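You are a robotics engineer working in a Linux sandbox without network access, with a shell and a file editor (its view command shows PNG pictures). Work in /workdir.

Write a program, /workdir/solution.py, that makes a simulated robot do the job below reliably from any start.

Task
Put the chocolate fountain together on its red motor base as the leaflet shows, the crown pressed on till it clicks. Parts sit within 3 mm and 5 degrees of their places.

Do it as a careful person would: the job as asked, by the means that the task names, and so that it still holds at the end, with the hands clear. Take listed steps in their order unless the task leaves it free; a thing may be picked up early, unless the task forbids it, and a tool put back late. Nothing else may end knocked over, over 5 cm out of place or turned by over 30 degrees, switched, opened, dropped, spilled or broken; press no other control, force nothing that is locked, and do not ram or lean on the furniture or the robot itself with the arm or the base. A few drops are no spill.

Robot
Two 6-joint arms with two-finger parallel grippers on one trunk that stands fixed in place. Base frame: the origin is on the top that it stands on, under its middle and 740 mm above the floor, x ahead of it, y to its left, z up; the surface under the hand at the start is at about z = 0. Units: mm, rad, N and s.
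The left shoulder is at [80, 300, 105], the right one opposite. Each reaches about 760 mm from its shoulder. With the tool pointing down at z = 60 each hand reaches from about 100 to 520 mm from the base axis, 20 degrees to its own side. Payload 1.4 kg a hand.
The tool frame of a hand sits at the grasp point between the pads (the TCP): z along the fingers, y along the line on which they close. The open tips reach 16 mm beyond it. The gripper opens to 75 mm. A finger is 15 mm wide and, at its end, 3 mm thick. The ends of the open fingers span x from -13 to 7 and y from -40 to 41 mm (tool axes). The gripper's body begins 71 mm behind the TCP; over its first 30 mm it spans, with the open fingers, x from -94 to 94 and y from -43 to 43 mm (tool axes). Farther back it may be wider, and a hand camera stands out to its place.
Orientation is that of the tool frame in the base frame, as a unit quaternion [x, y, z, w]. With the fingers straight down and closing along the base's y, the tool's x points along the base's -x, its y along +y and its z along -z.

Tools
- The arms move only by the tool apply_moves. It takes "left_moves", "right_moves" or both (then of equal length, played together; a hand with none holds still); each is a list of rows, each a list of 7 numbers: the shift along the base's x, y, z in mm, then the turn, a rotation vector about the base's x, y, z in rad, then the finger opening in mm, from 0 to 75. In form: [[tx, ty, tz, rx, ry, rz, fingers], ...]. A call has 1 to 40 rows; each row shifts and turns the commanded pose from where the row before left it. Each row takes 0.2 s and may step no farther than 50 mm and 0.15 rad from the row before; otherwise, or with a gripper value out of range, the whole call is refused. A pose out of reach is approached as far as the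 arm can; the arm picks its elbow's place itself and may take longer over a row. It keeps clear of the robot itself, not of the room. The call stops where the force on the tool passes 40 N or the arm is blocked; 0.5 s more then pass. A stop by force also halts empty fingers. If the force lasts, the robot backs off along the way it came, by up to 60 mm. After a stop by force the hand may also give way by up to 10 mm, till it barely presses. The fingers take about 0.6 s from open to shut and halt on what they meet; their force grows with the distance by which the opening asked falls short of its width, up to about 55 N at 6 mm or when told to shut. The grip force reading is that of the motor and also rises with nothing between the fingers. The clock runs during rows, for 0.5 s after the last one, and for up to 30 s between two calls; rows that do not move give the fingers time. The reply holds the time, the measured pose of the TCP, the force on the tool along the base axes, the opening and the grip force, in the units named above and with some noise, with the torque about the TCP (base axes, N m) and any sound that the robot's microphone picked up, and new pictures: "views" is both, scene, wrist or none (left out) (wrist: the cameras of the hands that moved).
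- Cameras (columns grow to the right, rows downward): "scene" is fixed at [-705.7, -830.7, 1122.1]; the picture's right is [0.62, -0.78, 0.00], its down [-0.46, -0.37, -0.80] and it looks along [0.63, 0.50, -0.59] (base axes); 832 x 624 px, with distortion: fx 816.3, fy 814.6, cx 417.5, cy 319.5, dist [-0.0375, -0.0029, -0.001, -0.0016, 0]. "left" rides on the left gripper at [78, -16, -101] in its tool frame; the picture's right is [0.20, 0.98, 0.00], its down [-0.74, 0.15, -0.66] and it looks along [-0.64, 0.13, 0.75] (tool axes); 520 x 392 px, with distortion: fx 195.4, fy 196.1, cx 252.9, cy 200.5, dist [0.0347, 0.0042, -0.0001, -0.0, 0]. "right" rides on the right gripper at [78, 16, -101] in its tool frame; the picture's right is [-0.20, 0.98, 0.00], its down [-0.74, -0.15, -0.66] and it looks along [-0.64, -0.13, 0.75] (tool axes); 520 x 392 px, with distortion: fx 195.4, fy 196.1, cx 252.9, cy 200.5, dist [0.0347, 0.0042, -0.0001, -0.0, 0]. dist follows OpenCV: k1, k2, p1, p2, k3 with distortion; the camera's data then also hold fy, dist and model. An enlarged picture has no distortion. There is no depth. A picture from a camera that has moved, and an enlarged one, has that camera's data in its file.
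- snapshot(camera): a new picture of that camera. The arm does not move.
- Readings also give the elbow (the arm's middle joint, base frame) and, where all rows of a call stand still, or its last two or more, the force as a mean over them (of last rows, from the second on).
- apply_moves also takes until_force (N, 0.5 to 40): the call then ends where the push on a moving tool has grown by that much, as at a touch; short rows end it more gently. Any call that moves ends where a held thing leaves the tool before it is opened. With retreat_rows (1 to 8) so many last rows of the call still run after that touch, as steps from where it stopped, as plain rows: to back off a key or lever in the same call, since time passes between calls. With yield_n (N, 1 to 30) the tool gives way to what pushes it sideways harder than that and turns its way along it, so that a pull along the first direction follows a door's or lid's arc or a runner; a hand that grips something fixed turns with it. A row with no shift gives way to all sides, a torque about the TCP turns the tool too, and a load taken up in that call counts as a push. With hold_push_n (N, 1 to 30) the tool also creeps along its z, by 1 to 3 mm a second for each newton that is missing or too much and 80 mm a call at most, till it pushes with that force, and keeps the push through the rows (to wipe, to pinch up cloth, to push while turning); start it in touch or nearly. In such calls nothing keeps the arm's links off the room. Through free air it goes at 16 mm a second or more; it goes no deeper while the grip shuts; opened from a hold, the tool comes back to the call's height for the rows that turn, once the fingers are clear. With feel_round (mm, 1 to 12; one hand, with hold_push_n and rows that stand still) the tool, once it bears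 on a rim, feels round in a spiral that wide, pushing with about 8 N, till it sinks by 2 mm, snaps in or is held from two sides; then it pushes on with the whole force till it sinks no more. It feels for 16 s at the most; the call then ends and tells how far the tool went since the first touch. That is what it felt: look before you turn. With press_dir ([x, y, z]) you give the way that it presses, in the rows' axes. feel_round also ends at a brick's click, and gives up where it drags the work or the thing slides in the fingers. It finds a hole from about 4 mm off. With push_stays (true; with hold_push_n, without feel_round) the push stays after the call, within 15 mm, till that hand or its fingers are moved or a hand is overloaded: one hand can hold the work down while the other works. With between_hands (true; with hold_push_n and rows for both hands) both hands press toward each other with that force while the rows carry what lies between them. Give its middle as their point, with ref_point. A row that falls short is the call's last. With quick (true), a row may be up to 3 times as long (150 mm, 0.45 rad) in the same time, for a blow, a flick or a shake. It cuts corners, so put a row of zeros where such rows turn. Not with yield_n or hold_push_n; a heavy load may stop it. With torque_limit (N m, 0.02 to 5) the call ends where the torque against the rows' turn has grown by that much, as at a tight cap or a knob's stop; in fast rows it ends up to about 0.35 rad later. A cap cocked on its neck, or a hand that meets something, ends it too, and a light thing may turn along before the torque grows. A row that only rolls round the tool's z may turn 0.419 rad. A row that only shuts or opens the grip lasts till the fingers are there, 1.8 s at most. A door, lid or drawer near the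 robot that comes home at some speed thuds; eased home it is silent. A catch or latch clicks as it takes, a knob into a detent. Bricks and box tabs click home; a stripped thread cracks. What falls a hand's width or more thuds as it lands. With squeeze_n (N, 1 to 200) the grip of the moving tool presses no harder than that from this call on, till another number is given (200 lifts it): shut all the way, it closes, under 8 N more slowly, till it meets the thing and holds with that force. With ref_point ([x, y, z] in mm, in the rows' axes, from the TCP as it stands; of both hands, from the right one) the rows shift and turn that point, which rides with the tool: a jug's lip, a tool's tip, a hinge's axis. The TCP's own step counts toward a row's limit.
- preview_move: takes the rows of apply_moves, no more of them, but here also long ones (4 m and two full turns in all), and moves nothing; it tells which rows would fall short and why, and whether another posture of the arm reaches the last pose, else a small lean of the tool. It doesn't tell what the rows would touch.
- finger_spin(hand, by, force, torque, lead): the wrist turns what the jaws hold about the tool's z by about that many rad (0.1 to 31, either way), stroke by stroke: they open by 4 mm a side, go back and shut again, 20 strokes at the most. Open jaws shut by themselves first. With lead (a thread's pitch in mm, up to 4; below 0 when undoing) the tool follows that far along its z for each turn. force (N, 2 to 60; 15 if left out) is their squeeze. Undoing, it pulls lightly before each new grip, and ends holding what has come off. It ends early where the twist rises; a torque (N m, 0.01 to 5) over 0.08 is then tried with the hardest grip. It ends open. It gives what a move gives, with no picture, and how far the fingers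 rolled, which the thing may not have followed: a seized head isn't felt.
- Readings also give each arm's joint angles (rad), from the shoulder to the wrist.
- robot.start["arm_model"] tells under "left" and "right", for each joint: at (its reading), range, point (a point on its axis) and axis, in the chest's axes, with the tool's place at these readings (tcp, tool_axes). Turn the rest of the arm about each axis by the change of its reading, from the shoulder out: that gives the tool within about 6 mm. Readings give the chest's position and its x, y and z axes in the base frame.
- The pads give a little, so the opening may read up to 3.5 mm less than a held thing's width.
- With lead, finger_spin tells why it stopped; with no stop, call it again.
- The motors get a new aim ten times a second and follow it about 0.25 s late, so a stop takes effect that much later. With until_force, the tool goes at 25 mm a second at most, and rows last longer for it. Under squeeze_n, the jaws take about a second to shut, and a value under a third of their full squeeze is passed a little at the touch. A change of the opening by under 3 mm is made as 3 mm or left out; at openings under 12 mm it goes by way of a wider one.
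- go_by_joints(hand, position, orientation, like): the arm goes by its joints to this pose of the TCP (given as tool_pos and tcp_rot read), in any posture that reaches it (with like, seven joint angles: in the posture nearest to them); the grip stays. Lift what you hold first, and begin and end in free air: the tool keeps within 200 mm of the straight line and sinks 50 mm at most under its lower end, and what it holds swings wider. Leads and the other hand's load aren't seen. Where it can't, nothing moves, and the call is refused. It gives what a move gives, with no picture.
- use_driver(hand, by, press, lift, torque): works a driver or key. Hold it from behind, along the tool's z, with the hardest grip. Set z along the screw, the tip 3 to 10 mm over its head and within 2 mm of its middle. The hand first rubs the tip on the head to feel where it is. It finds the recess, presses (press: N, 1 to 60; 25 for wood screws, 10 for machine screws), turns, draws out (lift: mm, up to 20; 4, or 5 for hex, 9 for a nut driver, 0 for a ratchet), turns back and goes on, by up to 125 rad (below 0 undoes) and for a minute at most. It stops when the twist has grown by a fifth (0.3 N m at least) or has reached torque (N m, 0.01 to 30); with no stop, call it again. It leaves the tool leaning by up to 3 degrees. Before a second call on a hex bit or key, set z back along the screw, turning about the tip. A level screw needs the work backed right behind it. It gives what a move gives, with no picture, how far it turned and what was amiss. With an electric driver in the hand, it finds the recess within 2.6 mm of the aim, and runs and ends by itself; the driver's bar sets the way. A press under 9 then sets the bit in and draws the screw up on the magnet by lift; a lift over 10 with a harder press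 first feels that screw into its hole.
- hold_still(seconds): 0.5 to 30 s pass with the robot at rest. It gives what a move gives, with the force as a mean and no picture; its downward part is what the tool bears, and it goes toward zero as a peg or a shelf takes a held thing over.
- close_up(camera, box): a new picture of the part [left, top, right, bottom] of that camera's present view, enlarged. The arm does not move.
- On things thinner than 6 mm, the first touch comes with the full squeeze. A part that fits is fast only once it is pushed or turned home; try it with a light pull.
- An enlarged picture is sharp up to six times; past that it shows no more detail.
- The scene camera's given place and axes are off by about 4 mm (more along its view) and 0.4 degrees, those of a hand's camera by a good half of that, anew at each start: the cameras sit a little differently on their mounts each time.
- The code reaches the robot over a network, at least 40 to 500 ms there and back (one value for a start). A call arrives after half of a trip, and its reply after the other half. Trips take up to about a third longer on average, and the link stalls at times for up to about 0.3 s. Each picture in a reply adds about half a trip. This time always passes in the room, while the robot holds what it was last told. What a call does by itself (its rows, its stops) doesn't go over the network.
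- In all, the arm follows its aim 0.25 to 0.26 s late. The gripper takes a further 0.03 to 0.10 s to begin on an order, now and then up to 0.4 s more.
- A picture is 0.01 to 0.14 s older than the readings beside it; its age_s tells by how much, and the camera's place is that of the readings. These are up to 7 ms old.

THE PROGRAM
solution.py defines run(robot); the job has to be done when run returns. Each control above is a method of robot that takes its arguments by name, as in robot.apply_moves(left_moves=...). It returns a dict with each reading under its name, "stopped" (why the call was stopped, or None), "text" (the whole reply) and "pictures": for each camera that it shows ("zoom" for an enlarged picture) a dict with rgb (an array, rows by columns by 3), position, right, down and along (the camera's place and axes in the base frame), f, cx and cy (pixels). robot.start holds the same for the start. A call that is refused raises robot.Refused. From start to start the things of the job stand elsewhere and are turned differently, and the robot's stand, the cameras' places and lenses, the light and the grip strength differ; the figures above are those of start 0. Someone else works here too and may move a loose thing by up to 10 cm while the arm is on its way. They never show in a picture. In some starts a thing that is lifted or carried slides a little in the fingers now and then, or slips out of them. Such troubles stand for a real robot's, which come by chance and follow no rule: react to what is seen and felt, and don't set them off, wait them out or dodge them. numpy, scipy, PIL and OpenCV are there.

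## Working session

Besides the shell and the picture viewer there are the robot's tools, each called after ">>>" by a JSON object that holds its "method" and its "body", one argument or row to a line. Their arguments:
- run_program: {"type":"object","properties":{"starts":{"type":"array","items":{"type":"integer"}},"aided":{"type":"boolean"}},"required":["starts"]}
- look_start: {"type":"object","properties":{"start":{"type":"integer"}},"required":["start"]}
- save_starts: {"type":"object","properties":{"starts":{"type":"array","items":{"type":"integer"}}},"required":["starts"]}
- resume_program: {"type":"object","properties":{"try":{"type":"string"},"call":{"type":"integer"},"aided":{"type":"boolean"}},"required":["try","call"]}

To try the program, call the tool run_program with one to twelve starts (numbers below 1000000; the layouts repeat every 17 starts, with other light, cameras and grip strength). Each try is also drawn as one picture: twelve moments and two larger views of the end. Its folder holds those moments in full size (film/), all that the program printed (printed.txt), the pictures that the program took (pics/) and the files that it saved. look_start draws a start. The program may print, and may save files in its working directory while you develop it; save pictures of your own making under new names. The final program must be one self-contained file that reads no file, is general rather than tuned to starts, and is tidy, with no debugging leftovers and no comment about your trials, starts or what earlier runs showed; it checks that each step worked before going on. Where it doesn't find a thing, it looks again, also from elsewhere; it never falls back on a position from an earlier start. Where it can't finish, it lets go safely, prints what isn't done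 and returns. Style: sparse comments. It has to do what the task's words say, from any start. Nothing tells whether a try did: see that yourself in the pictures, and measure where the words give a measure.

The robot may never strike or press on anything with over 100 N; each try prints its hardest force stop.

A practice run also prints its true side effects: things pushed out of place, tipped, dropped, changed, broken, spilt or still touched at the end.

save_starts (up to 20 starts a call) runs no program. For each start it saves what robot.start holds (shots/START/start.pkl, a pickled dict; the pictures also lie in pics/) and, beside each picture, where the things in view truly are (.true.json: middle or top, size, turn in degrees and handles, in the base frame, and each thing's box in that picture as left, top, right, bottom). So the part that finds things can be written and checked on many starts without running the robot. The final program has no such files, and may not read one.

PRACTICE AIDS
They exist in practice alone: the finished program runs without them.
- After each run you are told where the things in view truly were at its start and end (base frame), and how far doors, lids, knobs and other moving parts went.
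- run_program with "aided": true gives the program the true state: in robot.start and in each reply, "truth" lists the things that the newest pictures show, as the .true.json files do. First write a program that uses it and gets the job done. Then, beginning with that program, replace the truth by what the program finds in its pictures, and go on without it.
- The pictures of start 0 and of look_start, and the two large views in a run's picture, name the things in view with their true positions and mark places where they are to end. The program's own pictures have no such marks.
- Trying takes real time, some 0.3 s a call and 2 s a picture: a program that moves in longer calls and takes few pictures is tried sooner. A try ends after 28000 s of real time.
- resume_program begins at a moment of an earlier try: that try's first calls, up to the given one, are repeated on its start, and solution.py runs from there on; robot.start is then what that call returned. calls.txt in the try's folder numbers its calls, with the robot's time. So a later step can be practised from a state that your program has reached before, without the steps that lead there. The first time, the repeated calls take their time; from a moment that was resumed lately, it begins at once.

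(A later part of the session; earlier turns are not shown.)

View /workdir/runs/061_start125/film.png

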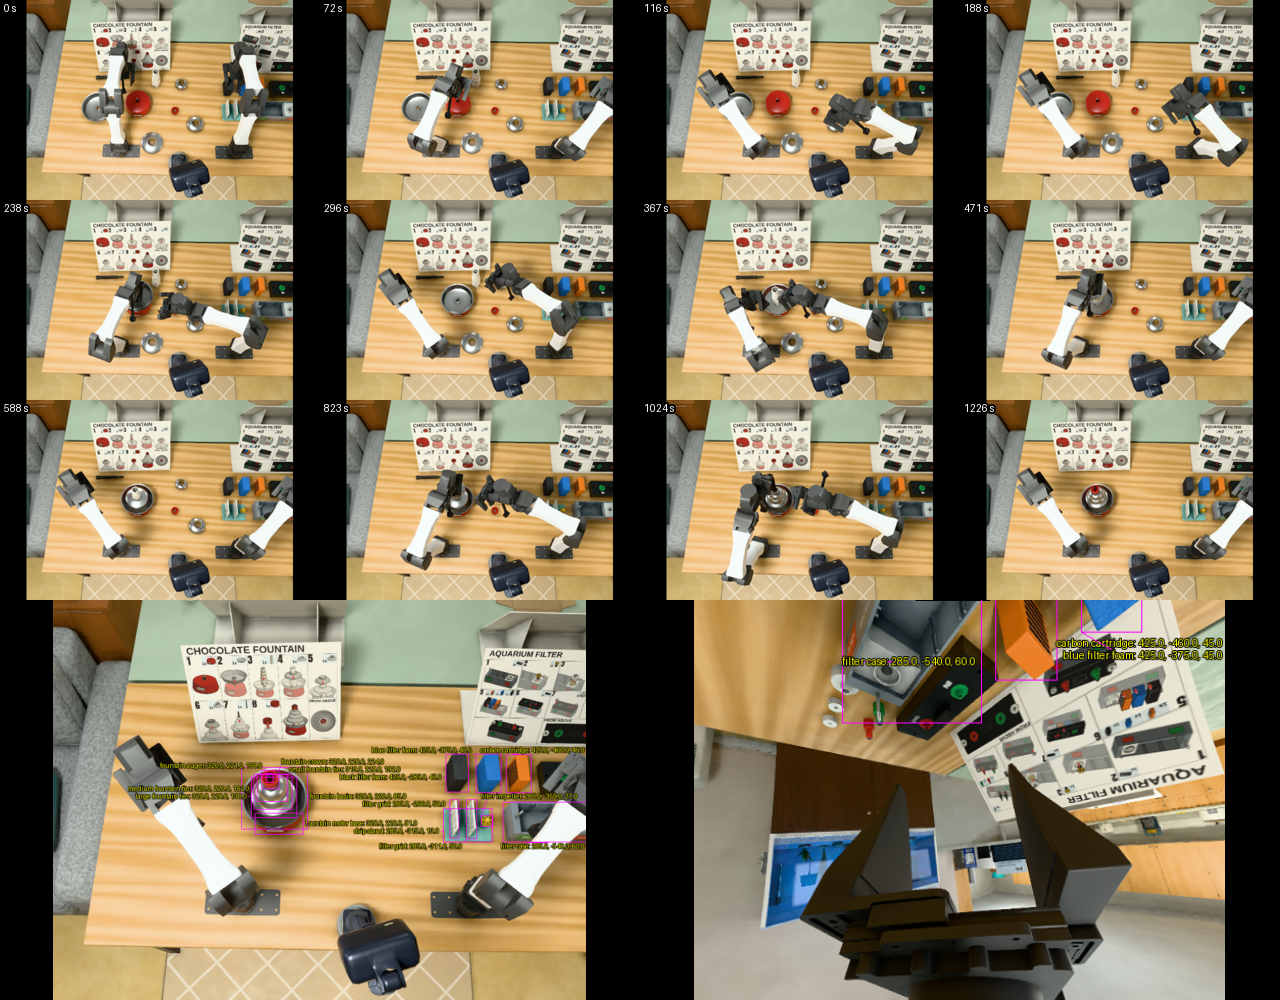

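```bash
cd /workdir && sed -n 520,1000p solution.py
```

```text
        J = np.zeros((len(block), len(self.x)))
        J[:, self.slots[key]] = block
        return J

    def loosen(self, key, sigmas):
        self.P[self.slots[key], self.slots[key]] += np.diag(np.square(sigmas))

    def forget(self, key, keep, sigmas):
        """Keeps only a share of what is known of an entry; the rest is zero give or take sigmas."""
        scale = np.ones(len(self.x))
        scale[self.slots[key]] = keep
        self.x, self.P = scale * self.x, scale[:, None] * self.P * scale
        self.loosen(key, sigmas * np.sqrt(1 - np.square(keep)))

    def learn(self, row, miss, sigma):
        """Takes in that a measure, which goes with row x, is truly greater by miss."""
        gain = self.P @ row / (row @ self.P @ row + sigma ** 2)
        self.x, self.P = self.x + gain * miss, self.P - np.outer(gain, row @ self.P)

    def absorb(self, H, S, match):
        """Takes in a fit that was made with the prior S on the twist H x."""
        gain = self.P @ H.T @ np.linalg.inv(S)
        self.x = self.x + gain @ match.twist
        self.P = self.P - gain @ (S - np.linalg.inv(match.info + np.linalg.inv(S))) @ gain.T
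        self.P = (self.P + self.P.T) / 2


class Rider:
    """Something with an uncertain pose that stands on the table or rides on a hand or a part."""

    def __init__(self, belief, name, sigmas, pivot, on=None):
        self.belief, self.name, self.pivot, self.on = belief, name, pivot, on
        belief.add(name, sigmas)

    def carrier(self):
        return self.on.pose() if self.on else (np.zeros(3), np.eye(3))

    def correction(self):
        error = self.belief[self.name]
        E = rot(error[3:])
        return E, self.pivot + error[:3] - E @ self.pivot

    def jacobian(self):
        p, R = self.carrier()
        pivot = p + R @ (self.pivot + self.belief[self.name][:3])
        J = self.belief.columns(self.name, shifted(-pivot) @ block_diag(R, R))
        return J + self.on.jacobian() if self.on else J


class Part(Rider):
    """A part of the fountain; its freedom says how it can move where it is."""
    STANDING = np.array([1, 1, 0, 0, 0, 0])
    LYING = np.array([1, 1, 0, 0, 0, 0.012])
    PROPPED = np.array([1, 1, 0.8, 0.014, 0.014, 0.012])
    SEATED = np.array([0.35, 0.35, 0.4, 0.002, 0.002, 0])
    ASKEW = np.array([1, 1, 1, 0.02, 0.02, 0.02])
    HELD = np.array([1, 0.5, 1, 0.01, 0.025, 0.01])

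    def __init__(self, belief, name):
        super().__init__(belief, name, np.zeros(6), np.zeros(3))
        self.freedom, self.lifted = np.zeros(6), False
        self.drop()

    def drop(self):
        self.guess, self.on, self.lost = None, None, True

    def put(self, body, freedom, doubt, on=None):
        """Starts a new estimate; the body is given in the axes of what it rides on."""
        self.belief.forget(self.name, 0, doubt * freedom + ([0.2] * 3 + [0.001] * 3))
        self.guess, self.freedom, self.on, self.lost = body, freedom, on, False
        self.pivot = np.zeros(3) if freedom is self.HELD else body.foot

    def lay(self, body, doubt):
        freedom = self.STANDING if not body.lying else self.PROPPED if self.name == "tower" else self.LYING
        self.put(resting(self.name, body.middle, body.axis), freedom, doubt)

    def loosen(self, doubt):
        self.belief.loosen(self.name, doubt * self.freedom)

    def rock(self):
        """A seated part may have shifted within its play."""
        if self.freedom is self.SEATED:
            self.belief.forget(self.name, np.array([0.85, 0.85, 1, 0, 0, 0]), self.SEATED)

    @property
    def local(self):
        return self.guess.moved(*self.correction())

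    @property
    def body(self):
        p, R = self.carrier()
        return self.local.moved(R, p)

    def pose(self):
        body = self.body
        return body.foot, rot(swing(UP, body.axis))


class Camera(Rider):
    def __init__(self, belief, name, picture, hand=None):
        self.lens = View(picture)
        p, R = hand.chain.forward(hand.q) if hand else (np.zeros(3), np.eye(3))
        self.axes = rot(rotvec(self.lens.axes.T)).T @ R
        sigmas = [1.6] * 3 + [0.004] * 3 if hand else [4] * 3 + [0.006] * 3
        super().__init__(belief, name, sigmas, (self.lens.eye - p) @ R, hand)

    def aim(self, view=None):
        """Gives a view the camera's present pose."""
        view = view or self.lens
        (p, R), (E, t) = self.carrier(), self.correction()
        view.eye, view.axes = R @ (E @ self.pivot + t) + p, self.axes @ (R @ E).T
        return view

    def read(self, picture):
        """The view in a picture; its camera data are also the finest reading of the arm."""
        view = View(picture)
        if self.on:
            R = rot(rotvec(view.axes.T @ self.axes))
            self.on.note(view.eye - R @ self.pivot, R)
        return self.aim(view)


HAND_BALLS = np.array([(x, y, -72, 17) for x in (-80, -44, -8) for y in (-30, 0, 30)]
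                      + [(-44, 0, z, 33) for z in (-105, -135, -166)] + [(x, 0, -118, 12) for x in (0, 22, 44)], float)
FINGER_BALLS = np.array([(-2, 2, 10, 6), (-6, 4, -4, 10), (-6, 8, -24, 13), (-28, 7, -20, 11), (-7, 12, -46, 14),
                         (-34, 12, -42, 14), (-60, 12, -45, 14), (-82, 12, -55, 12)], float)
# Link, share of its length, offset from its line, radius.
LINK_BALLS = [(0, 0, 0, 48), (0, 0.33, 0, 42), (0, 0.66, 0, 42), (1, 0, 0, 48), (1, 0.07, 55, 42), (1, 0.28, 44, 38),
              (1, 0.5, 31, 36), (1, 0.75, 15, 38), (2, 0, 0, 42), (2, 0.5, 0, 40), (2, 1, 0, 36)]


class Arm:
    """One arm: what its readings mean in truth, and how to steer its sticky joints."""
    SLOP = np.array([2.5, 1.5, 1.5, 2, 2, 3]) / 1000
    FRICTION = np.array([6, 10, 11, 11, 8, 7]) / 1000
    STIFFNESS = np.array([80, 80, 80, 10, 10, 10]) * 1000

    def __init__(self, robot, side, belief):
        self.robot, self.side, self.belief = robot, side, belief
        self.chain = Chain(robot.start["arm_model"][side])
        self.lag = np.outer([-1, 1], self.FRICTION)
        self.load = self.grip = self.camera = self.q = None
        self.heard, self.pinch, self.wary, self.barred = "", 0, False, []
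        belief.add((side, "offset"), [0.015, 0.02, 0.025, 0.055, 0.04, 0.06])
        belief.add((side, "sag"), [0, 0.03, 0.04, 0.06, 0.04, 0])
        belief.add((side, "slop"), self.SLOP)
        belief.add((side, "mount"), [11, 5, 5, 0.005, 0.012, 0.001])
        self.read(robot.start)
        self.command, self.width = self.q, 75

    def read(self, reply):
        position, turn, self.opening = (reply[self.side + key] for key in ("_tool_pos", "_tcp_rot", "_opening"))
        self.note(np.array(position), Rotation.from_quat(turn).as_matrix())
        self.heard += str(reply.get("heard") or "")

    def note(self, p, R):
        q = self.chain.inverse(p, R)[0]
        if self.q is not None:
            self.travelled(np.abs(q - self.q))
        self.q = q

    def travelled(self, way):
        """The gears' play is new after a move, and the model of the arm is a little less sure."""
        self.belief.forget((self.side, "slop"), np.exp(-np.maximum(way - 0.0015, 0) / 0.01), self.SLOP)
        self.belief.loosen((self.side, "offset"), 0.0012 * np.sqrt(way))

    def error(self, q):
        offset, sag, slop = (self.belief[self.side, key] for key in ("offset", "sag", "slop"))
        return offset + slop + sag * self.chain.screws(q)[1]

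    def mount(self):
        error = self.belief[self.side, "mount"]
        E = rot(error[3:])
        return E, self.chain.foot + error[:3] - E @ self.chain.foot

    def links(self, q):
        (E, t), (*points, R) = self.mount(), self.chain.links(q + self.error(q))
        return [p @ E.T + t for p in points] + [E @ R]

    def pose(self, q=None):
        return self.links(self.q if q is None else q)[-2:]

    def jacobian(self):
        screws, lever = self.chain.screws(self.q + self.error(self.q))
        blocks = dict(offset=screws.T, slop=screws.T, sag=screws.T * lever, mount=shifted(-self.chain.foot))
        return sum(self.belief.columns((self.side, key), block) for key, block in blocks.items())

    def solve(self, p, R):
        """The readings at which the tool truly has a pose, and their room to the limits."""
        E, t = self.mount()
        q, room = self.chain.inverse((p - t) @ E, E.T @ R)
        q = q - self.error(q - self.error(q))
        return q, np.minimum(room + 0.04, np.minimum(q - self.chain.low, self.chain.high - q).min(-1))

    def balls(self, q, opening, load=None):
        """Centres and radii of balls that cover the arm's links, then its hand and the load (in tool axes)."""
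        *joints, p, R = self.links(q)
        local = [HAND_BALLS, [(*(self.camera.pivot + [6, 0, -8]), 17)]]
        local += [(FINGER_BALLS + [0, opening / 2, 0, 0]) * [1, s, 1, 1] for s in (1, -1)]
        if load is not None:
            local.append(np.insert(load.cloud(25), 3, 3, axis=1))
        local = np.vstack(local)
        normal = unit(np.cross(joints[2] - joints[1], polar(q[..., 0] + np.pi / 2)))
        links = [joints[i] + t * (joints[i + 1] - joints[i]) + off * normal for i, t, off, _ in LINK_BALLS]
        hand = p[..., None, :] + local[:, :3] @ np.swapaxes(R, -1, -2)
        return np.concatenate([np.stack(links, -2), hand], -2), np.r_[[b[3] for b in LINK_BALLS], local[:, 3]]

    def blockers(self, q=None):
        q = self.q if q is None else q
        centres, radii = self.balls(q, self.opening)
        n = len(LINK_BALLS) + len(HAND_BALLS)
        used = np.r_[:len(LINK_BALLS), n - 3:n + 1]
        links = Balls(np.vstack([centres[used], self.chain.foot + 40 * UP]), np.r_[radii[used], 50])
        return hand_hulls(*self.pose(q), self.opening) + [links]

    def rows(self, commands):
        P, R = self.chain.forward(np.vstack([self.command, commands]))
        return np.c_[np.diff(P, axis=0), rotvec(R[1:] @ R[:-1].transpose(0, 2, 1)), np.full(len(commands), self.width)]

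    def play(self, commands, **options):
        """Sends joint commands as rows."""
        rows = self.rows(commands)
        splits = np.maximum(norm(rows[:, :3], axis=1) / 42, norm(rows[:, 3:6], axis=1) / 0.13).astype(int) + 1
        stretches = zip([self.command, *commands], commands, splits)
        commands = np.vstack([np.linspace(a, b, n + 1)[1:] for a, b, n in stretches])
        for batch in batches(commands, 40):
            reply = self.robot.apply_moves(**{self.side + "_moves": self.rows(batch).tolist()}, **options)
            self.read(reply)
            halt = reply["stopped"] or "out of reach" in reply["text"]
            self.command = self.q if halt else batch[-1]
            if self.load and abs(self.opening - self.pinch) > 3.5:
                self.pinch = self.opening
                raise Trouble("the %s slipped in the fingers" % self.load.name)
            if halt:
                self.wary = True
                self.barred.append(self.q)
                raise Trouble("the %s arm was held up (%s)" % (self.side, reply["stopped"] or "out of reach"))

    def follow(self, path, free=True):
        """Goes along a path of readings, leading each joint by its friction; in free air it learns that lead."""
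        steps = np.diff(np.vstack([self.q, path]), axis=0)
        way = np.abs(steps).sum(0)
        up = 0.5 + 0.5 * np.sign(steps) * (way > 0.0012)
        guard = dict(until_force=30) if self.wary and free else {}
        self.play(path + self.lag[0] * (1 - up) + self.lag[1] * up, **guard)
        if free:
            miss = np.clip(path[-1] - self.q, -0.05, 0.05)
            gain = np.where(np.abs(miss) > 0.008, 0.6, 0.25)
            self.lag += gain * miss * np.array([1 - 0.3 * up[-1], 0.7 + 0.3 * up[-1]])

    def sweep(self, *postures, pace=1.0):
        """Readings row by row along straight lines in joint space, eased at both ends."""
        path = []
        for a, b in zip((self.q,) + postures, postures):
            line = np.linspace(a, b, 12)
            P, R = self.chain.forward(line)
            turn = norm(rotvec(R[1:] @ R[:-1].transpose(0, 2, 1)), axis=1).max()
            n = int(11 * max(norm(np.diff(P, axis=0), axis=1).max() / 24, turn / 0.07) / pace) + 1
            path.append(a + np.outer(0.5 - 0.5 * np.cos(np.pi * np.arange(1, n + 1) / n), b - a))
        return np.vstack(path)

    def glide(self, p, R, stride=8.0, free=True):
        """Takes the tool along a straight line to a pose."""
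        p0, R0 = self.pose()
        turn = rotvec(R @ R0.T)
        t = np.linspace(0, 1, int(max(norm(p - p0) / stride, norm(turn) / 0.04)) + 2)[1:, None]
        path, room = self.solve(p0 + t * (p - p0), rot(t * turn) @ R0)
        if room.min() < -0.02 or np.abs(np.diff(np.vstack([self.q, path]), axis=0)).max() > 0.3:
            raise OutOfReach("the %s hand cannot go that way" % self.side)
        self.follow(path, free)

    def fingers(self, width, **options):
        self.width = width
        self.play(np.array([self.command] * 2), **options)

    def push(self, rest, point, force):
        """Leans the joints from a resting command so that a point of the hand presses straight down."""
        levers = (self.chain.screws(self.q + self.error(self.q))[0] @ shifted(point).T)[:, 2]
        self.play(np.linspace(self.command, rest - force * levers / self.STIFFNESS, 4)[1:])


MAST = Balls(np.vstack([(0, 0, 20), (0, 0, 70), np.linspace((-5, 0, 115), (-175, 0, 580), 16), (-165, 0, 640),
                        (-135, 0, 710)]), np.r_[52, 45, [26] * 16, 40, 75])
PADS = {"basin": (0, 0, 15.5), "auger": (-3, 0, 9)}
TIP = (3.5, 0, 15.5)
PIN = 31.7
HEADINGS = np.arange(36) * np.pi / 18


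def pose_for(load, foot, axis, R):
    """The tool pose nearest the axes R that gives a load this foot and axis."""
    R = rot(swing(R @ load.axis, axis)) @ R
    return foot - R @ load.foot, R


class Grip:
    """How a part is meant to sit in the fingers: pinched at a height where it has a width, its axis tilted to them."""

    def __init__(self, name, height, width, tilt, steep=0.0):
        self.height, self.width, self.open, self.steep = height, width, min(width + 25, 75), steep
        axis = np.array([-np.sin(tilt), 0, -np.cos(tilt)])
        self.load = Body(name, PADS.get(name, TIP) - height * axis, axis)

    def poses(self, body):
        x, _, z = -self.load.axis
        if body.lying:
            R = about(body.axis, rad([0, -12, 12, -24, 24])) @ hand_rotation(bearing(x * body.axis), 0)
        else:
            R = hand_rotation(HEADINGS, np.arctan2(x * body.axis[2], z * body.axis[2]))
        return pose_for(self.load, body.foot, body.axis, R)

    def approach(self, body, R):
        """Where a hand halts on its way to a part, from its goal; it comes more steeply to a part that is up high."""
        halts, steep = ([95, 45, 15, 0], self.steep) if body.middle[2] < 82 else ([50, 32, 15, 0], 0.7)
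        return np.c_[halts] * unit(steep * UP - R[..., None, :, 2])


def grips(name, height, width, *tilts, steep=0.0):
    return [Grip(name, height, width, tilt, steep) for tilt in rad(tilts)]


class Step:
    """How a part is put on. Heights are those of its foot above its support's foot. At each gate's height the
    part's mouth has to pass an edge, with no more sideways error than the gate allows."""

    def __init__(self, support, hover, gates, seat, holds, mouth=0.0, stop=-1.5, guided=False, depths=(7,), rests=None):
        self.support, self.hover, self.gates, self.seat, self.grips = support, hover, gates, seat, holds
        self.mouth, self.stop, self.guided, self.depths = mouth, seat + stop, guided, depths
        self.rests = [seat] + (rests or [height for height, _ in gates])


STEPS = {
    "basin": Step("base", 112, [(101, 4), (88, 1.5)], 67, grips("basin", 7, 25.6, 30, 20, 38)),
    "tower": Step("basin", 46, [(33, 4), (19.1, 0.7)], 2.3, grips("tower", 72, 44, 42, 50, 58)),
    "large": Step("tower", 164, [(135.5, 4), (105.2, 2.6), (75.2, 1.2)], 43.5, grips("large", 23, 50, 48, 44, 54),
                  mouth=18.5, guided=True),
    "medium": Step("tower", 164, [(135.5, 2.6), (105.2, 1.2)], 75.7, grips("medium", 23, 45, 42, 48, 35, 54),
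                   mouth=18.5, guided=True),
    "small": Step("tower", 164, [(135.5, 0.6)], 105.7, grips("small", 23, 40, 42, 48, 35, 54), mouth=18.5),
    "auger": Step("tower", 166, [(154, 1.8)], 19, grips("auger", 148, 12, 80, 90, 73, 100), stop=3, depths=(7, 13),
                  rests=[PIN]),
    "crown": Step("tower", 188, [(169.4, 2), (154, 0.6)], 144.4, grips("crown", 5, 40, 42, 48, 35)),
}
BASE_GRIPS = grips("base", 71, 15.8, 0, 15, 30)
LYING_GRIPS = {"auger": grips("auger", 70, 22, 90, -90, 105, -70, -115) + grips("auger", 10, 22.7, 90, -90, -70, 110),
               "tower": grips("tower", 138, 34, 70, 58) + grips("tower", 78, 44, 90, -90, 110, -70),
               "crown": grips("crown", 10, 40, 90, -90, 115, -115, 62, -62)}


def relay_grips(body):
    """Grips for moving a part on the table; those for an upturned crown can lay it on its side."""
    if body.lying:
        return LYING_GRIPS[body.name]
    if body.axis[2] < 0:
        return grips("crown", 12, 40, 228, 232, 133)
    usual = STEPS[body.name].grips[0]
    pinch = body.name, usual.height, usual.width
    tilts = (40, 55, 28) if body.name == "tower" else (35, 20, 48, 6, -15)
    return grips(*pinch, *tilts) + grips(*pinch, 48, 35, steep=1.5)


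class Space:
    """What an arm has to keep clear of."""

    def __init__(self, arm, points, balls):
        self.arm, self.tree = arm, KDTree(np.vstack(points))
        self.centres, self.radii = np.vstack([c for c, _ in balls]), np.concatenate([r for _, r in balls])

    def gap(self, q, opening, load=None):
        """The least distance from the arm at these readings to anything else, up to 40 mm."""
        C, r = self.arm.balls(q, opening, load)
        gap = np.minimum(self.tree.query(C, distance_upper_bound=95)[0] - r, 40)
        n = len(LINK_BALLS)
        rigid = n + len(HAND_BALLS) + 1
        gap[..., :3] = 40
        gap[..., :rigid] = np.minimum(gap[..., :rigid], C[..., :rigid, 2] - r[:rigid] + 6)
        gap[..., rigid:] = np.minimum(gap[..., rigid:], C[..., rigid:, 2] - r[rigid:] + 18)
        squares = (C * C).sum(-1)[..., None] - 2 * C @ self.centres.T + (self.centres ** 2).sum(1)
        gap = np.minimum(gap, (np.sqrt(np.maximum(squares, 0)) - self.radii).min(-1) - r - 8)
        own = np.concatenate([C[..., :4, :], np.broadcast_to(self.arm.chain.foot + 40 * UP, C[..., :1, :].shape)], -2)
        apart = norm(C[..., n:, None, :] - own[..., None, :, :], axis=-1).min(-1) - r[n:] - 52
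        return np.minimum(gap.min(-1), apart.min(-1))

    def merit(self, p, R, opening, load=None):
        """How good each row of poses is to pass through; below zero it won't do."""
        q, room = self.arm.solve(p, np.broadcast_to(R, p.shape + (3,)))
        room = room.min(-1)
        merit = np.full(len(q), -9.0)
        ok = room > 0.05
        if ok.any():
            gap = np.concatenate([self.gap(some, opening, load).min(-1) for some in batches(q[ok], 100)])
            ease = 1 - 0.25 * np.abs(q[ok, :, 4]).max(-1) - 0.06 * np.abs(q[ok, :, 5]).max(-1)
            merit[ok] = np.minimum((gap - 3) / 25, 1) * np.minimum(room[ok] / 0.22, 1) * ease
        for posture in self.arm.barred:
            merit *= np.clip(norm(q - posture, axis=-1).min(-1) / 0.6, 0.3, 1)
        return merit

    def route(self, goal, opening, load=None):
        """Postures on a free way to the goal, or None."""
        arm, start = self.arm, self.arm.q
        poses = [arm.pose(start), arm.pose(goal)]
        tilts = [np.arccos(np.clip(-R[2, 2], -1, 1)) for _, R in poses]
        yaw, out, z = combinations(np.linspace(start[0], goal[0], 3), [170, 270, 370], [170, 260, 340, 420])
        tilt = np.maximum(np.mean(tilts), (z - 110) / 300)
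        vias, room = arm.solve(arm.chain.foot + out[:, None] * polar(yaw) + np.outer(z, UP), hand_rotation(yaw, tilt))
        lifted = [arm.solve(p + np.outer([50, 100, 160], UP), np.array([R] * 3)) for p, R in poses]
        vias, room = (np.concatenate(a) for a in zip((vias, room), *lifted))
        vias = vias[room > 0.05]
        nodes = np.vstack([start, goal, vias[self.gap(vias, opening, load) > 12]])
        for clearance, slack in ((24, 3), (14, 3), (6, 3), (5, 8)):
            way = self.search(nodes, clearance, slack, opening, load)
            if way:
                return nodes[way[1:]]
        return None

    def search(self, nodes, clearance, slack, opening, load):
        """The shortest chain of free straight moves from the first posture to the second."""
        ends = self.gap(nodes, opening, load) - slack
        cost = norm((nodes[:, None] - nodes) * [1.5, 1.5, 1.2, 0.8, 0.6, 0.3], axis=-1) + 0.15
        checked = set()
        for _ in range(200):
            total, previous = dijkstra(cost, indices=0, return_predecessors=True)
            if not np.isfinite(total[1]):
                break
            way = [1]
            while way[0]:
                way.insert(0, previous[way[0]])
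            for i, j in set(zip(way, way[1:])) - checked:
                checked.add((i, j))
                t = np.linspace(0, 1, int(cost[i, j] * 22) + 3)
                rise = 3 * clearance * cost[i, j]
                need = np.minimum(clearance, np.minimum(ends[i] + rise * t, ends[j] + rise * (1 - t)))
                if (self.gap(nodes[i] + np.outer(t, nodes[j] - nodes[i]), opening, load) < need).any():
                    cost[i, j] = 0
                    break
            else:
                return way
        return None


class Bench:
    """The robot, the parts and what else stands on the table, as far as the cameras tell."""

    def __init__(self, robot):
        self.robot, self.belief = robot, Belief()
        pictures = robot.start["pictures"]
        self.arms = [Arm(robot, side, self.belief) for side in ("left", "right")]
        for arm in self.arms:
            arm.camera = Camera(self.belief, arm.side, pictures[arm.side], arm)
        self.scene = Camera(self.belief, "scene", pictures["scene"])
        self.parts = {name: Part(self.belief, name) for name in SHAPES}
        self.base = self.parts["base"]
        self.stack = [self.base]
        self.clutter = np.zeros((0, 3))

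    def other(self, arm):
        return self.arms[arm is self.arms[0]]

    def known(self, but=()):
        return [part for part in self.parts.values() if part.guess and part not in but]

    def settle(self, camera, view=None):
        """Brings a view up to date with the estimate."""
        view = camera.aim(view)
        view.blockers = [MAST] + [b for arm in self.arms for b in arm.blockers()]
        return view

    def picture(self, camera, points=None, border=0.0):
        """A new view, enlarged on the points if any are given."""
        if points is None:
            return self.settle(camera, camera.read(self.robot.snapshot(camera=camera.name)["pictures"][camera.name]))
        lens = camera.aim()
        uv = lens.project(points)
        uv = uv[lens.inside(uv, 0)]
        if not len(uv):
            return self.picture(camera)
        low, high = uv.min(0), uv.max(0)
        share = ((high - low + 2 * border * lens.scale(points.mean(0)) + 8) / lens.size).max()
        half = np.clip(max(share, lens.scale(points.mean(0)) / 5.5), 1 / 6, 1) * lens.size / 2
        centre = np.clip((low + high) / 2, half, lens.size - half)
        box = [int(round(v)) for v in (*(centre - half), *(centre + half))]
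```

```bash
cd /workdir && cat dev/ends.py; ls runs/061_start125/film | head -20; ls runs/061_start125/pics | wc -l; ls runs/061_start125/pics | tail -8; python dev/ends.py $(for s in $(seq 121 132); do echo 061_start$s; done)
```

```text
import sys,cv2,numpy as np
ims=[cv2.imread('/workdir/runs/%s/film.png'%r)[600:] for r in sys.argv[1:]]
ims=[im[:,53:587] for im in ims]
while len(ims)%3: ims.append(ims[0]*0)
cv2.imwrite('/workdir/pics/a.png',np.vstack([np.hstack(ims[i:i+3]) for i in range(0,len(ims),3)]))
00_0s.png
01_72s.png
02_116s.png
03_188s.png
04_238s.png
05_296s.png
06_367s.png
07_471s.png
08_588s.png
09_823s.png
10_1024s.png
11_1226s.png
714
648_zoom.json
648_zoom.png
649_zoom.json
649_zoom.png
650_zoom.json
650_zoom.png
651_zoom.json
651_zoom.png
```

```bash
cd /workdir && sed -n 1000,1480p solution.py
```

```text
        box = [int(round(v)) for v in (*(centre - half), *(centre + half))]
        return self.settle(camera, camera.read(self.robot.close_up(camera=camera.name, box=box)["pictures"]["zoom"]))

    def doubt(self, camera, part, play=0.1):
        """How a part's pose before a camera depends on the estimate, and its covariance."""
        middle = part.body.middle
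        H = shifted(middle) @ (part.jacobian() - camera.jacobian())
        depth = (middle - camera.aim().eye) * (0.012 if part.name == "auger" else 0.003)
        noise = block_diag(play ** 2 * np.eye(3) + np.outer(depth, depth), 0.004 ** 2 * np.eye(3))
        return H, H @ self.belief.P @ H.T + noise

    def spread(self, camera, part):
        """How far from the estimate a part may show, across the line of sight."""
        H = np.cross(unit(part.body.middle - camera.aim().eye), self.doubt(camera, part)[0][:3].T)
        return np.sqrt(np.diag(H.T @ self.belief.P @ H).max())

    def measure(self, camera, view, part, doubts=(0, 2.5, 7), along=()):
        """Fits a part, and others along with it, allowing for ever larger moves; returns None where it is hidden."""
        self.settle(camera, view)
        group = [part, *(p for p in along if p is not part)]
        others, before = [p.body for p in self.known(group)], self.belief.P
        good = 0.43 if part.name in ("auger", "tower") else 0.5
        best, share = None, view.sees(part.body.cloud(15), others).mean()
        for doubt in [doubt for doubt in doubts if min(doubt, 7) <= 28 * share]:
            self.belief.P = before.copy()
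            part.loosen(doubt)
            H, S = self.doubt(camera, part, 0.5 if group[1:] else 0.1)
            match = fit(view, [p.body for p in group], S, others)
            if match.count < 30:
                break
            strain = match.twist @ np.linalg.solve(S, match.twist)
            score = match.score - 0.018 * min(doubt, 7)
            if best is None or score - 0.004 * strain > best[0]:
                best = score - 0.004 * strain, score, match, H, S, self.belief.P
            if match.score > good + 0.1 and strain < 16:
                break
        self.belief.P = before
        if best is None:
            return None
        _, score, match, H, S, P = best
        if score < good:
            return False if share > 0.25 else None
        self.belief.P = P
        self.belief.absorb(H, S, match)
        return True

    def look(self, camera, *parts, doubts=(0, 2.5, 7), focus=None):
        """Takes a picture of some parts and measures each; the fountain is first found as a whole."""
        stacked = [part for part in parts if part in self.stack]
        unsure = stacked and self.stack[1:] and self.spread(camera, stacked[0]) > 1.2
        points = np.vstack([part.body.cloud(25) for part in (*parts, *(self.stack if unsure else ()))])
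        if focus is not None and not unsure:
            points = points[norm(points - focus, axis=1) < 60]
        if not self.settle(camera).sees(points).any():
            return [None] * len(parts)
        view = self.picture(camera, points, 3 + 3 * max(self.spread(camera, part) for part in parts))
        whole = unsure and self.measure(camera, view, self.base, along=self.stack)
        found = [self.measure(camera, view, part, (0,) if part in self.stack[1:] else doubts) for part in parts]
        return [True if whole and part in stacked else result for part, result in zip(parts, found)]

    def likeliest(self, part, cameras, choices, spread=(2, 2, 2, 0.04, 0.04, 0.04), favour=0.0):
        """The index of the pose of a part that the cameras bear out best, or None, and the views taken."""
        points = np.vstack([body.cloud(25) for body in choices])
        cameras = [camera for camera in cameras if self.settle(camera).sees(points).any()]
        views = [(camera, self.picture(camera, points, 12)) for camera in cameras]
        others, scores = [p.body for p in self.known([part])], np.zeros(len(choices))
        for camera, view in views:
            for i, body in enumerate(choices):
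                match = fit(view, [body], spread, others)
                paint = likeness(view, match.bodies[0], np.zeros((1, 3)), others)[0][0] if part.name == "crown" else 1
                scores[i] += max(match.score * min(paint / 0.3, 1) - 0.4, -0.05) * (match.count >= 30)
        scores[0] += favour
        return scores.argmax() if scores.max() > 0.12 else None, views

    def space(self, arm, but=(), hollow=None, postures=None):
        """The obstacles for an arm, less some parts and a column round a point."""
        other = self.other(arm)
        points = [part.body.cloud(9) for part in self.known(but) if part.on not in self.arms]
        if hollow is not None:
            points = [P[norm(level(P - hollow), axis=1) > 45] for P in points]
        balls = [other.balls(q, other.width, other.load and other.load.local) for q in postures or [other.q]]
        return Space(arm, [self.clutter, *points], [(MAST.centres, MAST.radii), *balls])


TIERS = ("large", "medium", "small")
PAINT = dict(base="red", crown="red", tower="pale", auger="dark", basin="steel", **dict.fromkeys(TIERS, "steel"))
CELL = 5
TABLE = np.stack(np.meshgrid(np.arange(-60, 760, CELL), np.arange(-850, 900, CELL), 0.0, indexing="ij"), -1)[:, :, 0]


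@functools.lru_cache(12)
def paint_maps(view):
    """Which pixels show the table's wood, and which have each of the parts' colours."""
    hsv = cv2.cvtColor(cv2.GaussianBlur(view.rgb.astype(np.float32) / 255, (0, 0), 0.8), cv2.COLOR_RGB2HSV)
    hue, sat, value = np.moveaxis(hsv, 2, 0)
    uv = view.project(np.array(combinations(np.linspace(80, 450, 30), np.linspace(-450, 500, 60), [0])).T)
    h, s, v = view.sample(hsv, uv[None])[0].T
    bare = view.inside(uv) & (h > 25) & (h < 55) & (s > 0.2) & (s < 0.8) & (v > 0.25)
    h, s = (np.median(np.r_[x[bare], [usual] * 20]) for x, usual in ((h, 36), (s, 0.5)))
    glare = np.clip((value - 0.85) / 0.15, 0, 1)
    wood = (hue > h - 11) & (hue < h + 10 + 10 * glare) & (sat > 0.55 * s) & (sat < s + 0.33) & (value > 0.2)
    return dict(wood=wood, red=((hue < 17) | (hue > 340)) & (sat > 0.45) & (value > 0.12),
                pale=(sat < 0.8 * s) & (value > 0.3), steel=sat < 0.75 * s, dark=value < 0.42,
                paper=(sat < 0.45 * s) & (value > 0.45),
                sheen=~wood & (value > 0.97) & (hue > 40) & (hue < 63) & (sat > 0.08))


def likeness(view, body, shifts, others=()):
    """For a body at each shift: how much of it has its colour, and how much of the table round it is bare."""
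    maps, cloud = paint_maps(view), body.cloud(body.shape.radius / 2)
    inner = 0.9 * (cloud[np.linspace(0, len(cloud) - 1, 30).astype(int)] - body.middle) + body.middle
    ways = polar(np.arange(33) * np.pi / 16)
    rim = level(cloud[(cloud @ ways.T).argmax(0)]) + 12 * ways
    run = np.r_[0, np.cumsum(norm(np.diff(rim, axis=0), axis=1))]
    ring = np.array([np.interp(np.arange(18) * run[-1] / 18, run, x) for x in rim.T]).T
    shares = []
    for layers, paint in (([inner], PAINT[body.name]), ([ring, ring + cloud[:, 2].max() * UP], "wood")):
        seen = np.array([view.sees(shifts[0] + P, others) if len(shifts) == 1 else [True] for P in layers])
        hits = view.lookup(maps[paint], shifts[:, None, None] + np.array(layers)) & seen
        shares.append(hits.any(1).mean(1) / max(seen.any(0).mean(), 0.5))
    return shares


def auger_likeness(view, body):
    """Near 1 where a dark rod is thick at its foot, ribbed further on and thin at its top."""
    side = body.frame(view.eye)[1]

    def dark(low, high, *offsets):
        height, offset = combinations(np.linspace(low, high, 15), offsets)
        points = body.foot + np.outer(height, body.axis) + np.outer(offset, side)
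        return view.lookup(paint_maps(view)["dark"], points).mean()

    filled = [dark(5, 125, 0), dark(3, 14, -7, 7), dark(128, 155, 0)]
    empty = [dark(138, 157, -10, 10), dark(-25, -10, 0), dark(170, 185, 0)]
    return 1.15 * np.prod(np.minimum(0.3 + np.r_[filled, 1 - np.array(empty)], 1))


def table_scores(view, body, places):
    """How well a body, shifted to each place, matches the colours and edges of a view."""
    scores = np.concatenate([np.prod(likeness(view, body, some), 0) for some in batches(places, 2000)])
    scores = np.minimum(scores / 0.4, 1)
    scores[scores < 0.4] = 0
    cells = np.where(scores[:, None] > 0, np.rint(places / 45) * 45, np.nan)
    for cell in np.unique(cells[scores > 0], axis=0):
        here = (cells == cell).all(1)
        line = Outline(view, [body.moved(shift=cell)], (), cell, 4.0)
        uv = line.uv + np.einsum("nij,mj->mni", line.motion[..., :3], places[here] - cell)
        scores[here] *= view.edge_score(uv, line.normal, 4).sum(1) / (len(line.uv) + 20)
    return scores


def judge(view, body, others):
    """Fits a body on the table; returns how well it then matches, and the body."""
    rise, tip = (10, 0.16) if body.name == "tower" else (1.5, 0.01)
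    spread = [12, 12, rise, tip, tip, 0.06] if body.lying else [7, 7, 3, 0.01, 0.01, 0.01]
    match = fit(view, [body], spread, others)
    body = match.bodies[0]
    paint, bare = likeness(view, body, np.zeros((1, 3)), others)
    merit = match.score * min(match.count / 40, 1) * min(paint[0] / 0.5, 1) * min(bare[0] / 0.5, 1)
    if body.name == "auger":
        merit *= auger_likeness(view, body)
    return merit, resting(body.name, body.middle, body.axis)


def vote(view, body, others):
    """How far a view speaks for a body on the table, against nothing and against what looks much like it."""
    clear = (view.sees(body.cloud(15), others).mean() - (0.5 if body.lying else 0.25)) / 0.4
    if clear <= 0 or view.scale(body.middle) < 0.3:
        return 0
    merit, body = judge(view, body, others)
    rivals = [resting(name, body.middle) for name in TIERS if name != body.name and body.name in TIERS]
    if body.lying and body.name != "crown":
        rivals = [resting(body.name, body.middle, -body.axis)]
    bar = max([0.45] + [judge(view, rival, others)[0] for rival in rivals if merit > 0.45])
    return max(merit - bar, -0.12) * min(clear, 1)


def sightings(view, name, others, lying):
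    """Places on the table where a view seems to show a part, as (merit, body), the best first."""
    shape = SHAPES[name]
    places = TABLE.reshape(-1, 3)
    middles = places + (SIDES[name] if lying else shape.height / 2) * UP
    near = cv2.dilate(paint_maps(view)[PAINT[name]].astype(np.uint8), np.ones((9, 9)))
    places = places[view.sees(middles) & view.lookup(near, middles)]
    for body in others:
        if not body.lying:
            places = places[norm(level(places - body.foot), axis=1) > body.shape.radius + 0.7 * shape.radius]
    if not len(places):
        return []
    axes = polar(np.arange(24) * np.pi / 24) if lying else [UP]
    scores = np.array([table_scores(view, resting(name, 0 * UP, axis), places) for axis in axes])
    score, turn, found = scores.max(0), scores.argmax(0), []
    while len(found) < 4 + 6 * lying and score.max() > 0.05:
        i = score.argmax()
        score[norm(places - places[i], axis=1) < 40] = 0
        for axis in (axes[turn[i]], -axes[turn[i]]) if lying else axes:
            found.append(judge(view, resting(name, places[i], axis), others))
    return sorted(found, key=lambda f: -f[0])


def disc(radius):
    return cv2.getStructuringElement(cv2.MORPH_ELLIPSE, (2 * int(radius / CELL) + 1,) * 2)


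def skyline(heights):
    """Points on the tops and sides of a height map of the table."""
    heights, places = cv2.dilate(heights, np.ones((2, 2)))[::2, ::2], TABLE[::2, ::2]
    floor = cv2.erode(heights, np.ones((3, 3)))
    return np.vstack([(places + (heights - drop)[..., None] * UP)[(heights - drop >= floor) & (heights > drop)]
                      for drop in range(0, 300, 15)])


class Survey(Bench):
    """Finds the parts and maps what else stands on the table."""
    SWEEPS = [((-65, -20, 25), (240, 240, 0.45)), ((-85, -40, 5, 50, 80), (185, 195, 0.3))]
    LIKELY, SURE = 0.2, 0.5

    def __init__(self, robot):
        super().__init__(robot)
        self.bare, self.seen, self.white = (np.zeros(TABLE.shape[:2], int) for _ in range(3))
        self.setbacks = 0
        self.own = (np.abs(TABLE[..., 0] - 20) < 70) & (np.abs(TABLE[..., 1]) < 430)
        self.clutter = skyline(np.clip(165 + 1.8 * (TABLE[..., 0] - 480), 165, 290) * ~self.own)

    def travel(self, arm, goal):
        route = self.space(arm).route(goal, arm.width, arm.load and arm.load.local)
        if route is None:
            raise Blocked("there is no free way for the %s arm" % arm.side)
        arm.follow(arm.sweep(*route, pace=0.7 if arm.load else 1.0))
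        arm.wary = False

    def park(self, arm):
        outward = np.sign(arm.chain.foot[1])
        yaw, out = combinations(outward * np.array([0.7, 0.2, 1.2, -0.3]), [190, 250])
        p, R = arm.chain.foot + out[:, None] * polar(yaw) + 300 * UP, hand_rotation(yaw, 0.65)
        merit = self.space(arm).merit(p[:, None], R[:, None], arm.width)
        i = np.argmax(merit - 0.02 * np.arange(len(p)) + arm.wary * RNG.uniform(0, 0.5, len(p)))
        goal = arm.solve(p[i], R[i])[0]
        if np.abs(goal - arm.q).max() > 0.05:
            self.travel(arm, goal)

    def rise(self):
        for arm in self.arms:
            p, R = arm.pose()
            arm.glide(p + 60 * UP, about(np.cross(UP, polar(arm.q[0])), -0.25) @ R)

    def overview(self):
        return self.scene, self.picture(self.scene, TABLE[12:-30:10, 60:-35:10].reshape(-1, 3) + 50 * UP, 40)

    def outlooks(self, yaws, stance):
        """Yields views of the table, from the fixed camera and from each hand as it turns."""
        out, z, tilt = np.array([stance, (200, 290, 0.65), (200, 360, 0.95)]).T
        for arm in self.arms:
            self.park(arm)
        yield self.overview()
        for arm in self.arms:
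            for yaw in np.sign(arm.chain.foot[1]) * rad(yaws):
                P, R = arm.chain.foot + np.outer(out, polar(yaw)) + np.outer(z, UP), hand_rotation(yaw, tilt)
                for i in np.flatnonzero(self.space(arm).merit(P[:, None], R[:, None], arm.width) > 0.1)[:1]:
                    with contextlib.suppress(Trouble):
                        self.travel(arm, arm.solve(P[i], R[i])[0])
                    yield arm.camera, self.picture(arm.camera)
                    if abs(yaw) == rad(abs(yaws[0])):
                        yield self.overview()
            self.park(arm)

    def review(self, camera, view):
        """Measures the known parts in a view, and with them the camera; tells whether any was found."""
        parts = [p for p in self.known() if p.on not in self.arms and view.sees(p.body.cloud(25)).mean() > 0.3]
        parts.sort(key=lambda p: norm(p.body.middle - view.eye) / np.sqrt(p.body.shape.radius))
        if parts[1:]:
            self.measure(camera, view, parts[0], (0,), along=parts)
        found = [self.measure(camera, view, part, (0,)) for part in parts]
        self.settle(camera, view)
        return any(found)

    def identify(self, part, views, clues):
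        """Weighs the places where the views show a part; returns the best one's support and body."""
        others, newest = [p.body for p in self.known([part])], views[-1][1]
        for lying in [True] if part.name == "auger" else [False, True][:1 + (self.setbacks and part.name in SIDES)]:
            clues += [(body, []) for merit, body in sightings(newest, part.name, others, lying)[:2] if merit > 0.35]
        fixed, options = np.array([camera is self.scene for camera, _ in views]), []
        for body, votes in clues:
            votes += [vote(view, body, others) for _, view in views[len(votes):]]
            if all(norm(body.middle - other.middle) > 40 for other in others):
                # The fixed camera's views are much alike, so they count as one.
                options.append((np.max(votes, where=fixed, initial=-1) + np.sum(votes, where=~fixed), body))
        return best_of(options)

    def find(self, parts, thorough=False):
        """Looks round, mapping the table, until the parts are found or, if thorough, from every outlook."""
        views, clues, doubtful = [], {part: [] for part in parts}, list(parts)
        for part in parts:
            part.drop()
        for sweep in self.SWEEPS:
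            charts = []
            for camera, view in self.outlooks(*sweep):
                steady = self.review(camera, view) or camera is self.scene
                views.append((camera, view))
                for part in list(doubtful):
                    support, body = self.identify(part, views, clues[part])
                    if support < self.LIKELY:
                        part.drop()
                    elif not part.guess or norm(part.body.foot - body.foot) > 25:
                        part.lay(body, 12)
                        self.measure(camera, view, part, (0,))
                    if support > self.SURE:
                        doubtful.remove(part)
                if steady or any(self.spread(camera, part) < 10 for part in self.known()):
                    charts.append(self.settle(camera, view))
                if not (thorough or doubtful):
                    break
            for view in charts:
                self.chart(view)
            self.map_clutter()
            if not thorough and all(part.guess for part in parts) and (self.setbacks < 2 or not doubtful):
                break
        return all(part.guess for part in parts)

    def find_fountain(self):
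        """Finds the base again, with all that is on it."""
        base = self.base
        if not self.stack[1:]:
            return self.find([base])
        views = (pair for sweep in self.SWEEPS for pair in self.outlooks(*sweep))
        base.lost = not any(self.measure(camera, view, base, (0, 10, 50), along=self.stack) for camera, view in views)
        return not base.lost

    def chart(self, view):
        """Notes where a view shows the bare table and where something else."""
        maps = paint_maps(view)
        covered = np.zeros(maps["wood"].shape, np.uint8)
        for part in self.known():
            uv = view.project(part.body.cloud(15))
            if view.inside(uv).any():
                cv2.fillConvexPoly(covered, cv2.convexHull(uv[uv[:, 0] > -1e4].astype(np.int32)), 1)
        seen = view.sees(TABLE.reshape(-1, 3)).reshape(self.bare.shape)
        seen &= ~view.lookup(cv2.dilate(covered, disc(25)), TABLE) & ~view.lookup(maps["sheen"], TABLE)
        grazing = ((TABLE - view.eye) ** 2).sum(-1) > 5 * view.f[0] * view.eye[2]
        wood, core = (view.lookup(cv2.erode(np.uint8(maps["wood"]), np.ones((n, n))), TABLE) for n in (2, 9))
        self.bare += seen & np.where(grazing, core, wood)
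        self.white += seen & view.lookup(maps["paper"], TABLE)
        self.seen += seen

    def map_clutter(self):
        """What never showed as bare table is taken for a box, or for a leaflet leaning back where it is white."""
        for part in self.known():
            if part.on is None:
                near = KDTree(level(part.body.cloud(12))).query(TABLE, distance_upper_bound=18)[0]
                self.bare += np.isfinite(near)
        taken = cv2.morphologyEx(np.uint8((self.seen > 0) & (self.bare == 0) & ~self.own), cv2.MORPH_OPEN, disc(12))
        paper = cv2.morphologyEx(np.uint8(3 * self.white > self.seen) * taken, cv2.MORPH_CLOSE, disc(40))
        paper = cv2.dilate(cv2.morphologyEx(paper, cv2.MORPH_OPEN, disc(90)), disc(40))
        front = np.maximum.accumulate(np.where(taken, -60, TABLE[..., 0]))
        slope = np.minimum(1.8 * (TABLE[..., 0] - front), 280)
        self.clutter = skyline(taken * np.where((paper > 0) & (front > 150), slope, 125))


class Handler(Survey):
    """Takes parts up, sets them down and moves them to where they are easier to take."""
    SQUEEZE = 30

    def __init__(self, robot):
        super().__init__(robot)
        self.borders = None

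    def whim(self):
        """After a setback, choices are varied."""
        return RNG.uniform(0.4, 1) if self.setbacks else 1.0

    def around(self, arm, part):
        """The obstacles for a hand that works on a part."""
        return self.space(arm, [part], self.base.body.foot if part.on else None)

    def best_grasp(self, space, body, grip):
        P, R = grip.poses(body)
        line = np.concatenate([P[:, None] + grip.approach(body, R)[:, [0, 1, 3]], P[:, None] + 50 * UP], 1)
        merit = space.merit(line, R[:, None], grip.open)
        i = merit.argmax()
        return merit[i], R[i]

    def grasp(self, arm, part, grip):
        R = self.best_grasp(self.around(arm, part), part.body, grip)[1]
        arm.grip, arm.width = grip, grip.open

        def goal(back):
            body = part.body
            return pose_for(grip.load, body.foot + back, body.axis, R)

        far, *halts = grip.approach(part.body, R)
        self.travel(arm, arm.solve(*goal(far))[0])
        if part.name == "crown" and not part.on and (self.setbacks or part.body.axis[2] < 0.7):
            self.check_attitude(arm, part)
        for back in halts + halts[-1:] * 4:
            part.loosen(0.5)
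            if not self.look(arm.camera, part)[0] and back.any() and not self.look(self.scene, part, doubts=(0,))[0]:
                raise Lost(part)
            miss = goal(0)[0] - arm.pose()[0]
            if norm(level(miss)) < 1.8 and abs(miss[2]) < 1.3:
                break
            arm.glide(*goal(back), free=back.any())
        p, R = arm.pose()
        local = part.body.moved(R.T, -R.T @ p)
        arm.fingers(0, squeeze_n=self.SQUEEZE)
        if abs(arm.opening - grip.width + 1) > 4:
            raise Lost(part)
        pinch, axis = local.at(grip.height) * [1, 0, 1], unit(local.axis * [1, 0, 1])
        part.put(Body(part.name, pinch - grip.height * axis, axis), Part.HELD, 1.5, arm)
        arm.load, arm.pinch, part.lifted = part, arm.opening, True
        self.weigh(arm)

    def take(self, arm, part, grip):
        on_table = part.on is None
        self.grasp(arm, part, grip)
        if on_table:
            p, R = arm.pose()
            for height in (20, 50):
                arm.glide(p + height * UP, R)
            self.look(arm.camera, part)

    def check_attitude(self, arm, part):
        """Only from close by does it show which way up the crown has come to rest."""
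        body = part.body
        choices = [resting(part.name, body.middle, axis) for axis in (body.axis, UP, -UP, *polar(HEADINGS[::2]))]
        best, views = self.likeliest(part, [arm.camera], choices, [6, 6, 4, 0.03, 0.03, 0.12], favour=0.04)
        if best:
            part.lay(choices[best], 8)
            self.measure(*views[0], part)
            if part.body.axis @ body.axis < 0.95:
                raise Trouble("the %s has turned over" % part.name)

    def check_load(self, arm):
        """Finds out whether a hand still has its load, and how far that has slid; tells whether it is held as meant."""
        part, arm.load = arm.load, None
        for _ in range(3):
            with contextlib.suppress(Trouble):
                arm.fingers(0, squeeze_n=self.SQUEEZE)
        if arm.opening < 5:
            part.drop()
            return False
        arm.load, arm.pinch = part, arm.opening
        slides, body = np.arange(-6, 84, 6), part.body
        best, views = self.likeliest(part, [arm.camera, self.scene], [body.moved(shift=-s * body.axis) for s in slides])
        if best is not None:
            part.put(part.local.moved(shift=-slides[best] * part.local.axis), Part.HELD, 2.5, arm)
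        for camera, view in views:
            self.measure(camera, view, part)
        return abs(arm.opening - arm.grip.width + 1) < 3 and (best is None or slides[best] < 10)

    def weigh(self, arm):
        self.belief.loosen((arm.side, "sag"), [0, 0.008, 0.01, 0.015, 0.01, 0])

    def withdraw(self, arm):
        """Takes the open hand back from what it held, by the roomiest short way."""
        p, R = arm.pose()
        ways = np.array([unit(up * UP - back * R[:, 2]) for back, up in ((1, 0), (1, 0.5), (1, 1.5), (0, 1))])
        line = p + ways[:, None] * np.array([[25], [55]])
        q, room = arm.solve(line, np.broadcast_to(R, line.shape + (3,)))
        gap = self.space(arm).gap(q, arm.width)
        merit = np.minimum(gap, 20).sum(1) + 500 * np.minimum(room.min(1) - 0.04, 0)
        merit -= 20 * np.maximum(np.abs(q[:, 1] - arm.q).max(1), 0.4)
        for i in np.argsort(-merit):
            with contextlib.suppress(OutOfReach):
                return arm.glide(line[i, -1], R, free=False)

    def let_go(self, arm):
        arm.load = None
        arm.fingers(arm.grip.open)
        self.weigh(arm)
        self.withdraw(arm)

    def nudge(self, part, shift):
        """Moves a heavy part a short way, barely off the table."""
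        merit, arm, grip = best_of((self.best_grasp(self.around(arm, part), part.body, grip)[0], arm, grip)
                                   for arm in self.arms for grip in BASE_GRIPS)
        if merit > 0:
            self.grasp(arm, part, grip)
            p, R = arm.pose()
            with contextlib.suppress(Trouble):
                for way in (22 * UP, 22 * UP + shift, shift):
                    arm.glide(p + way, R, stride=4, free=False)
```

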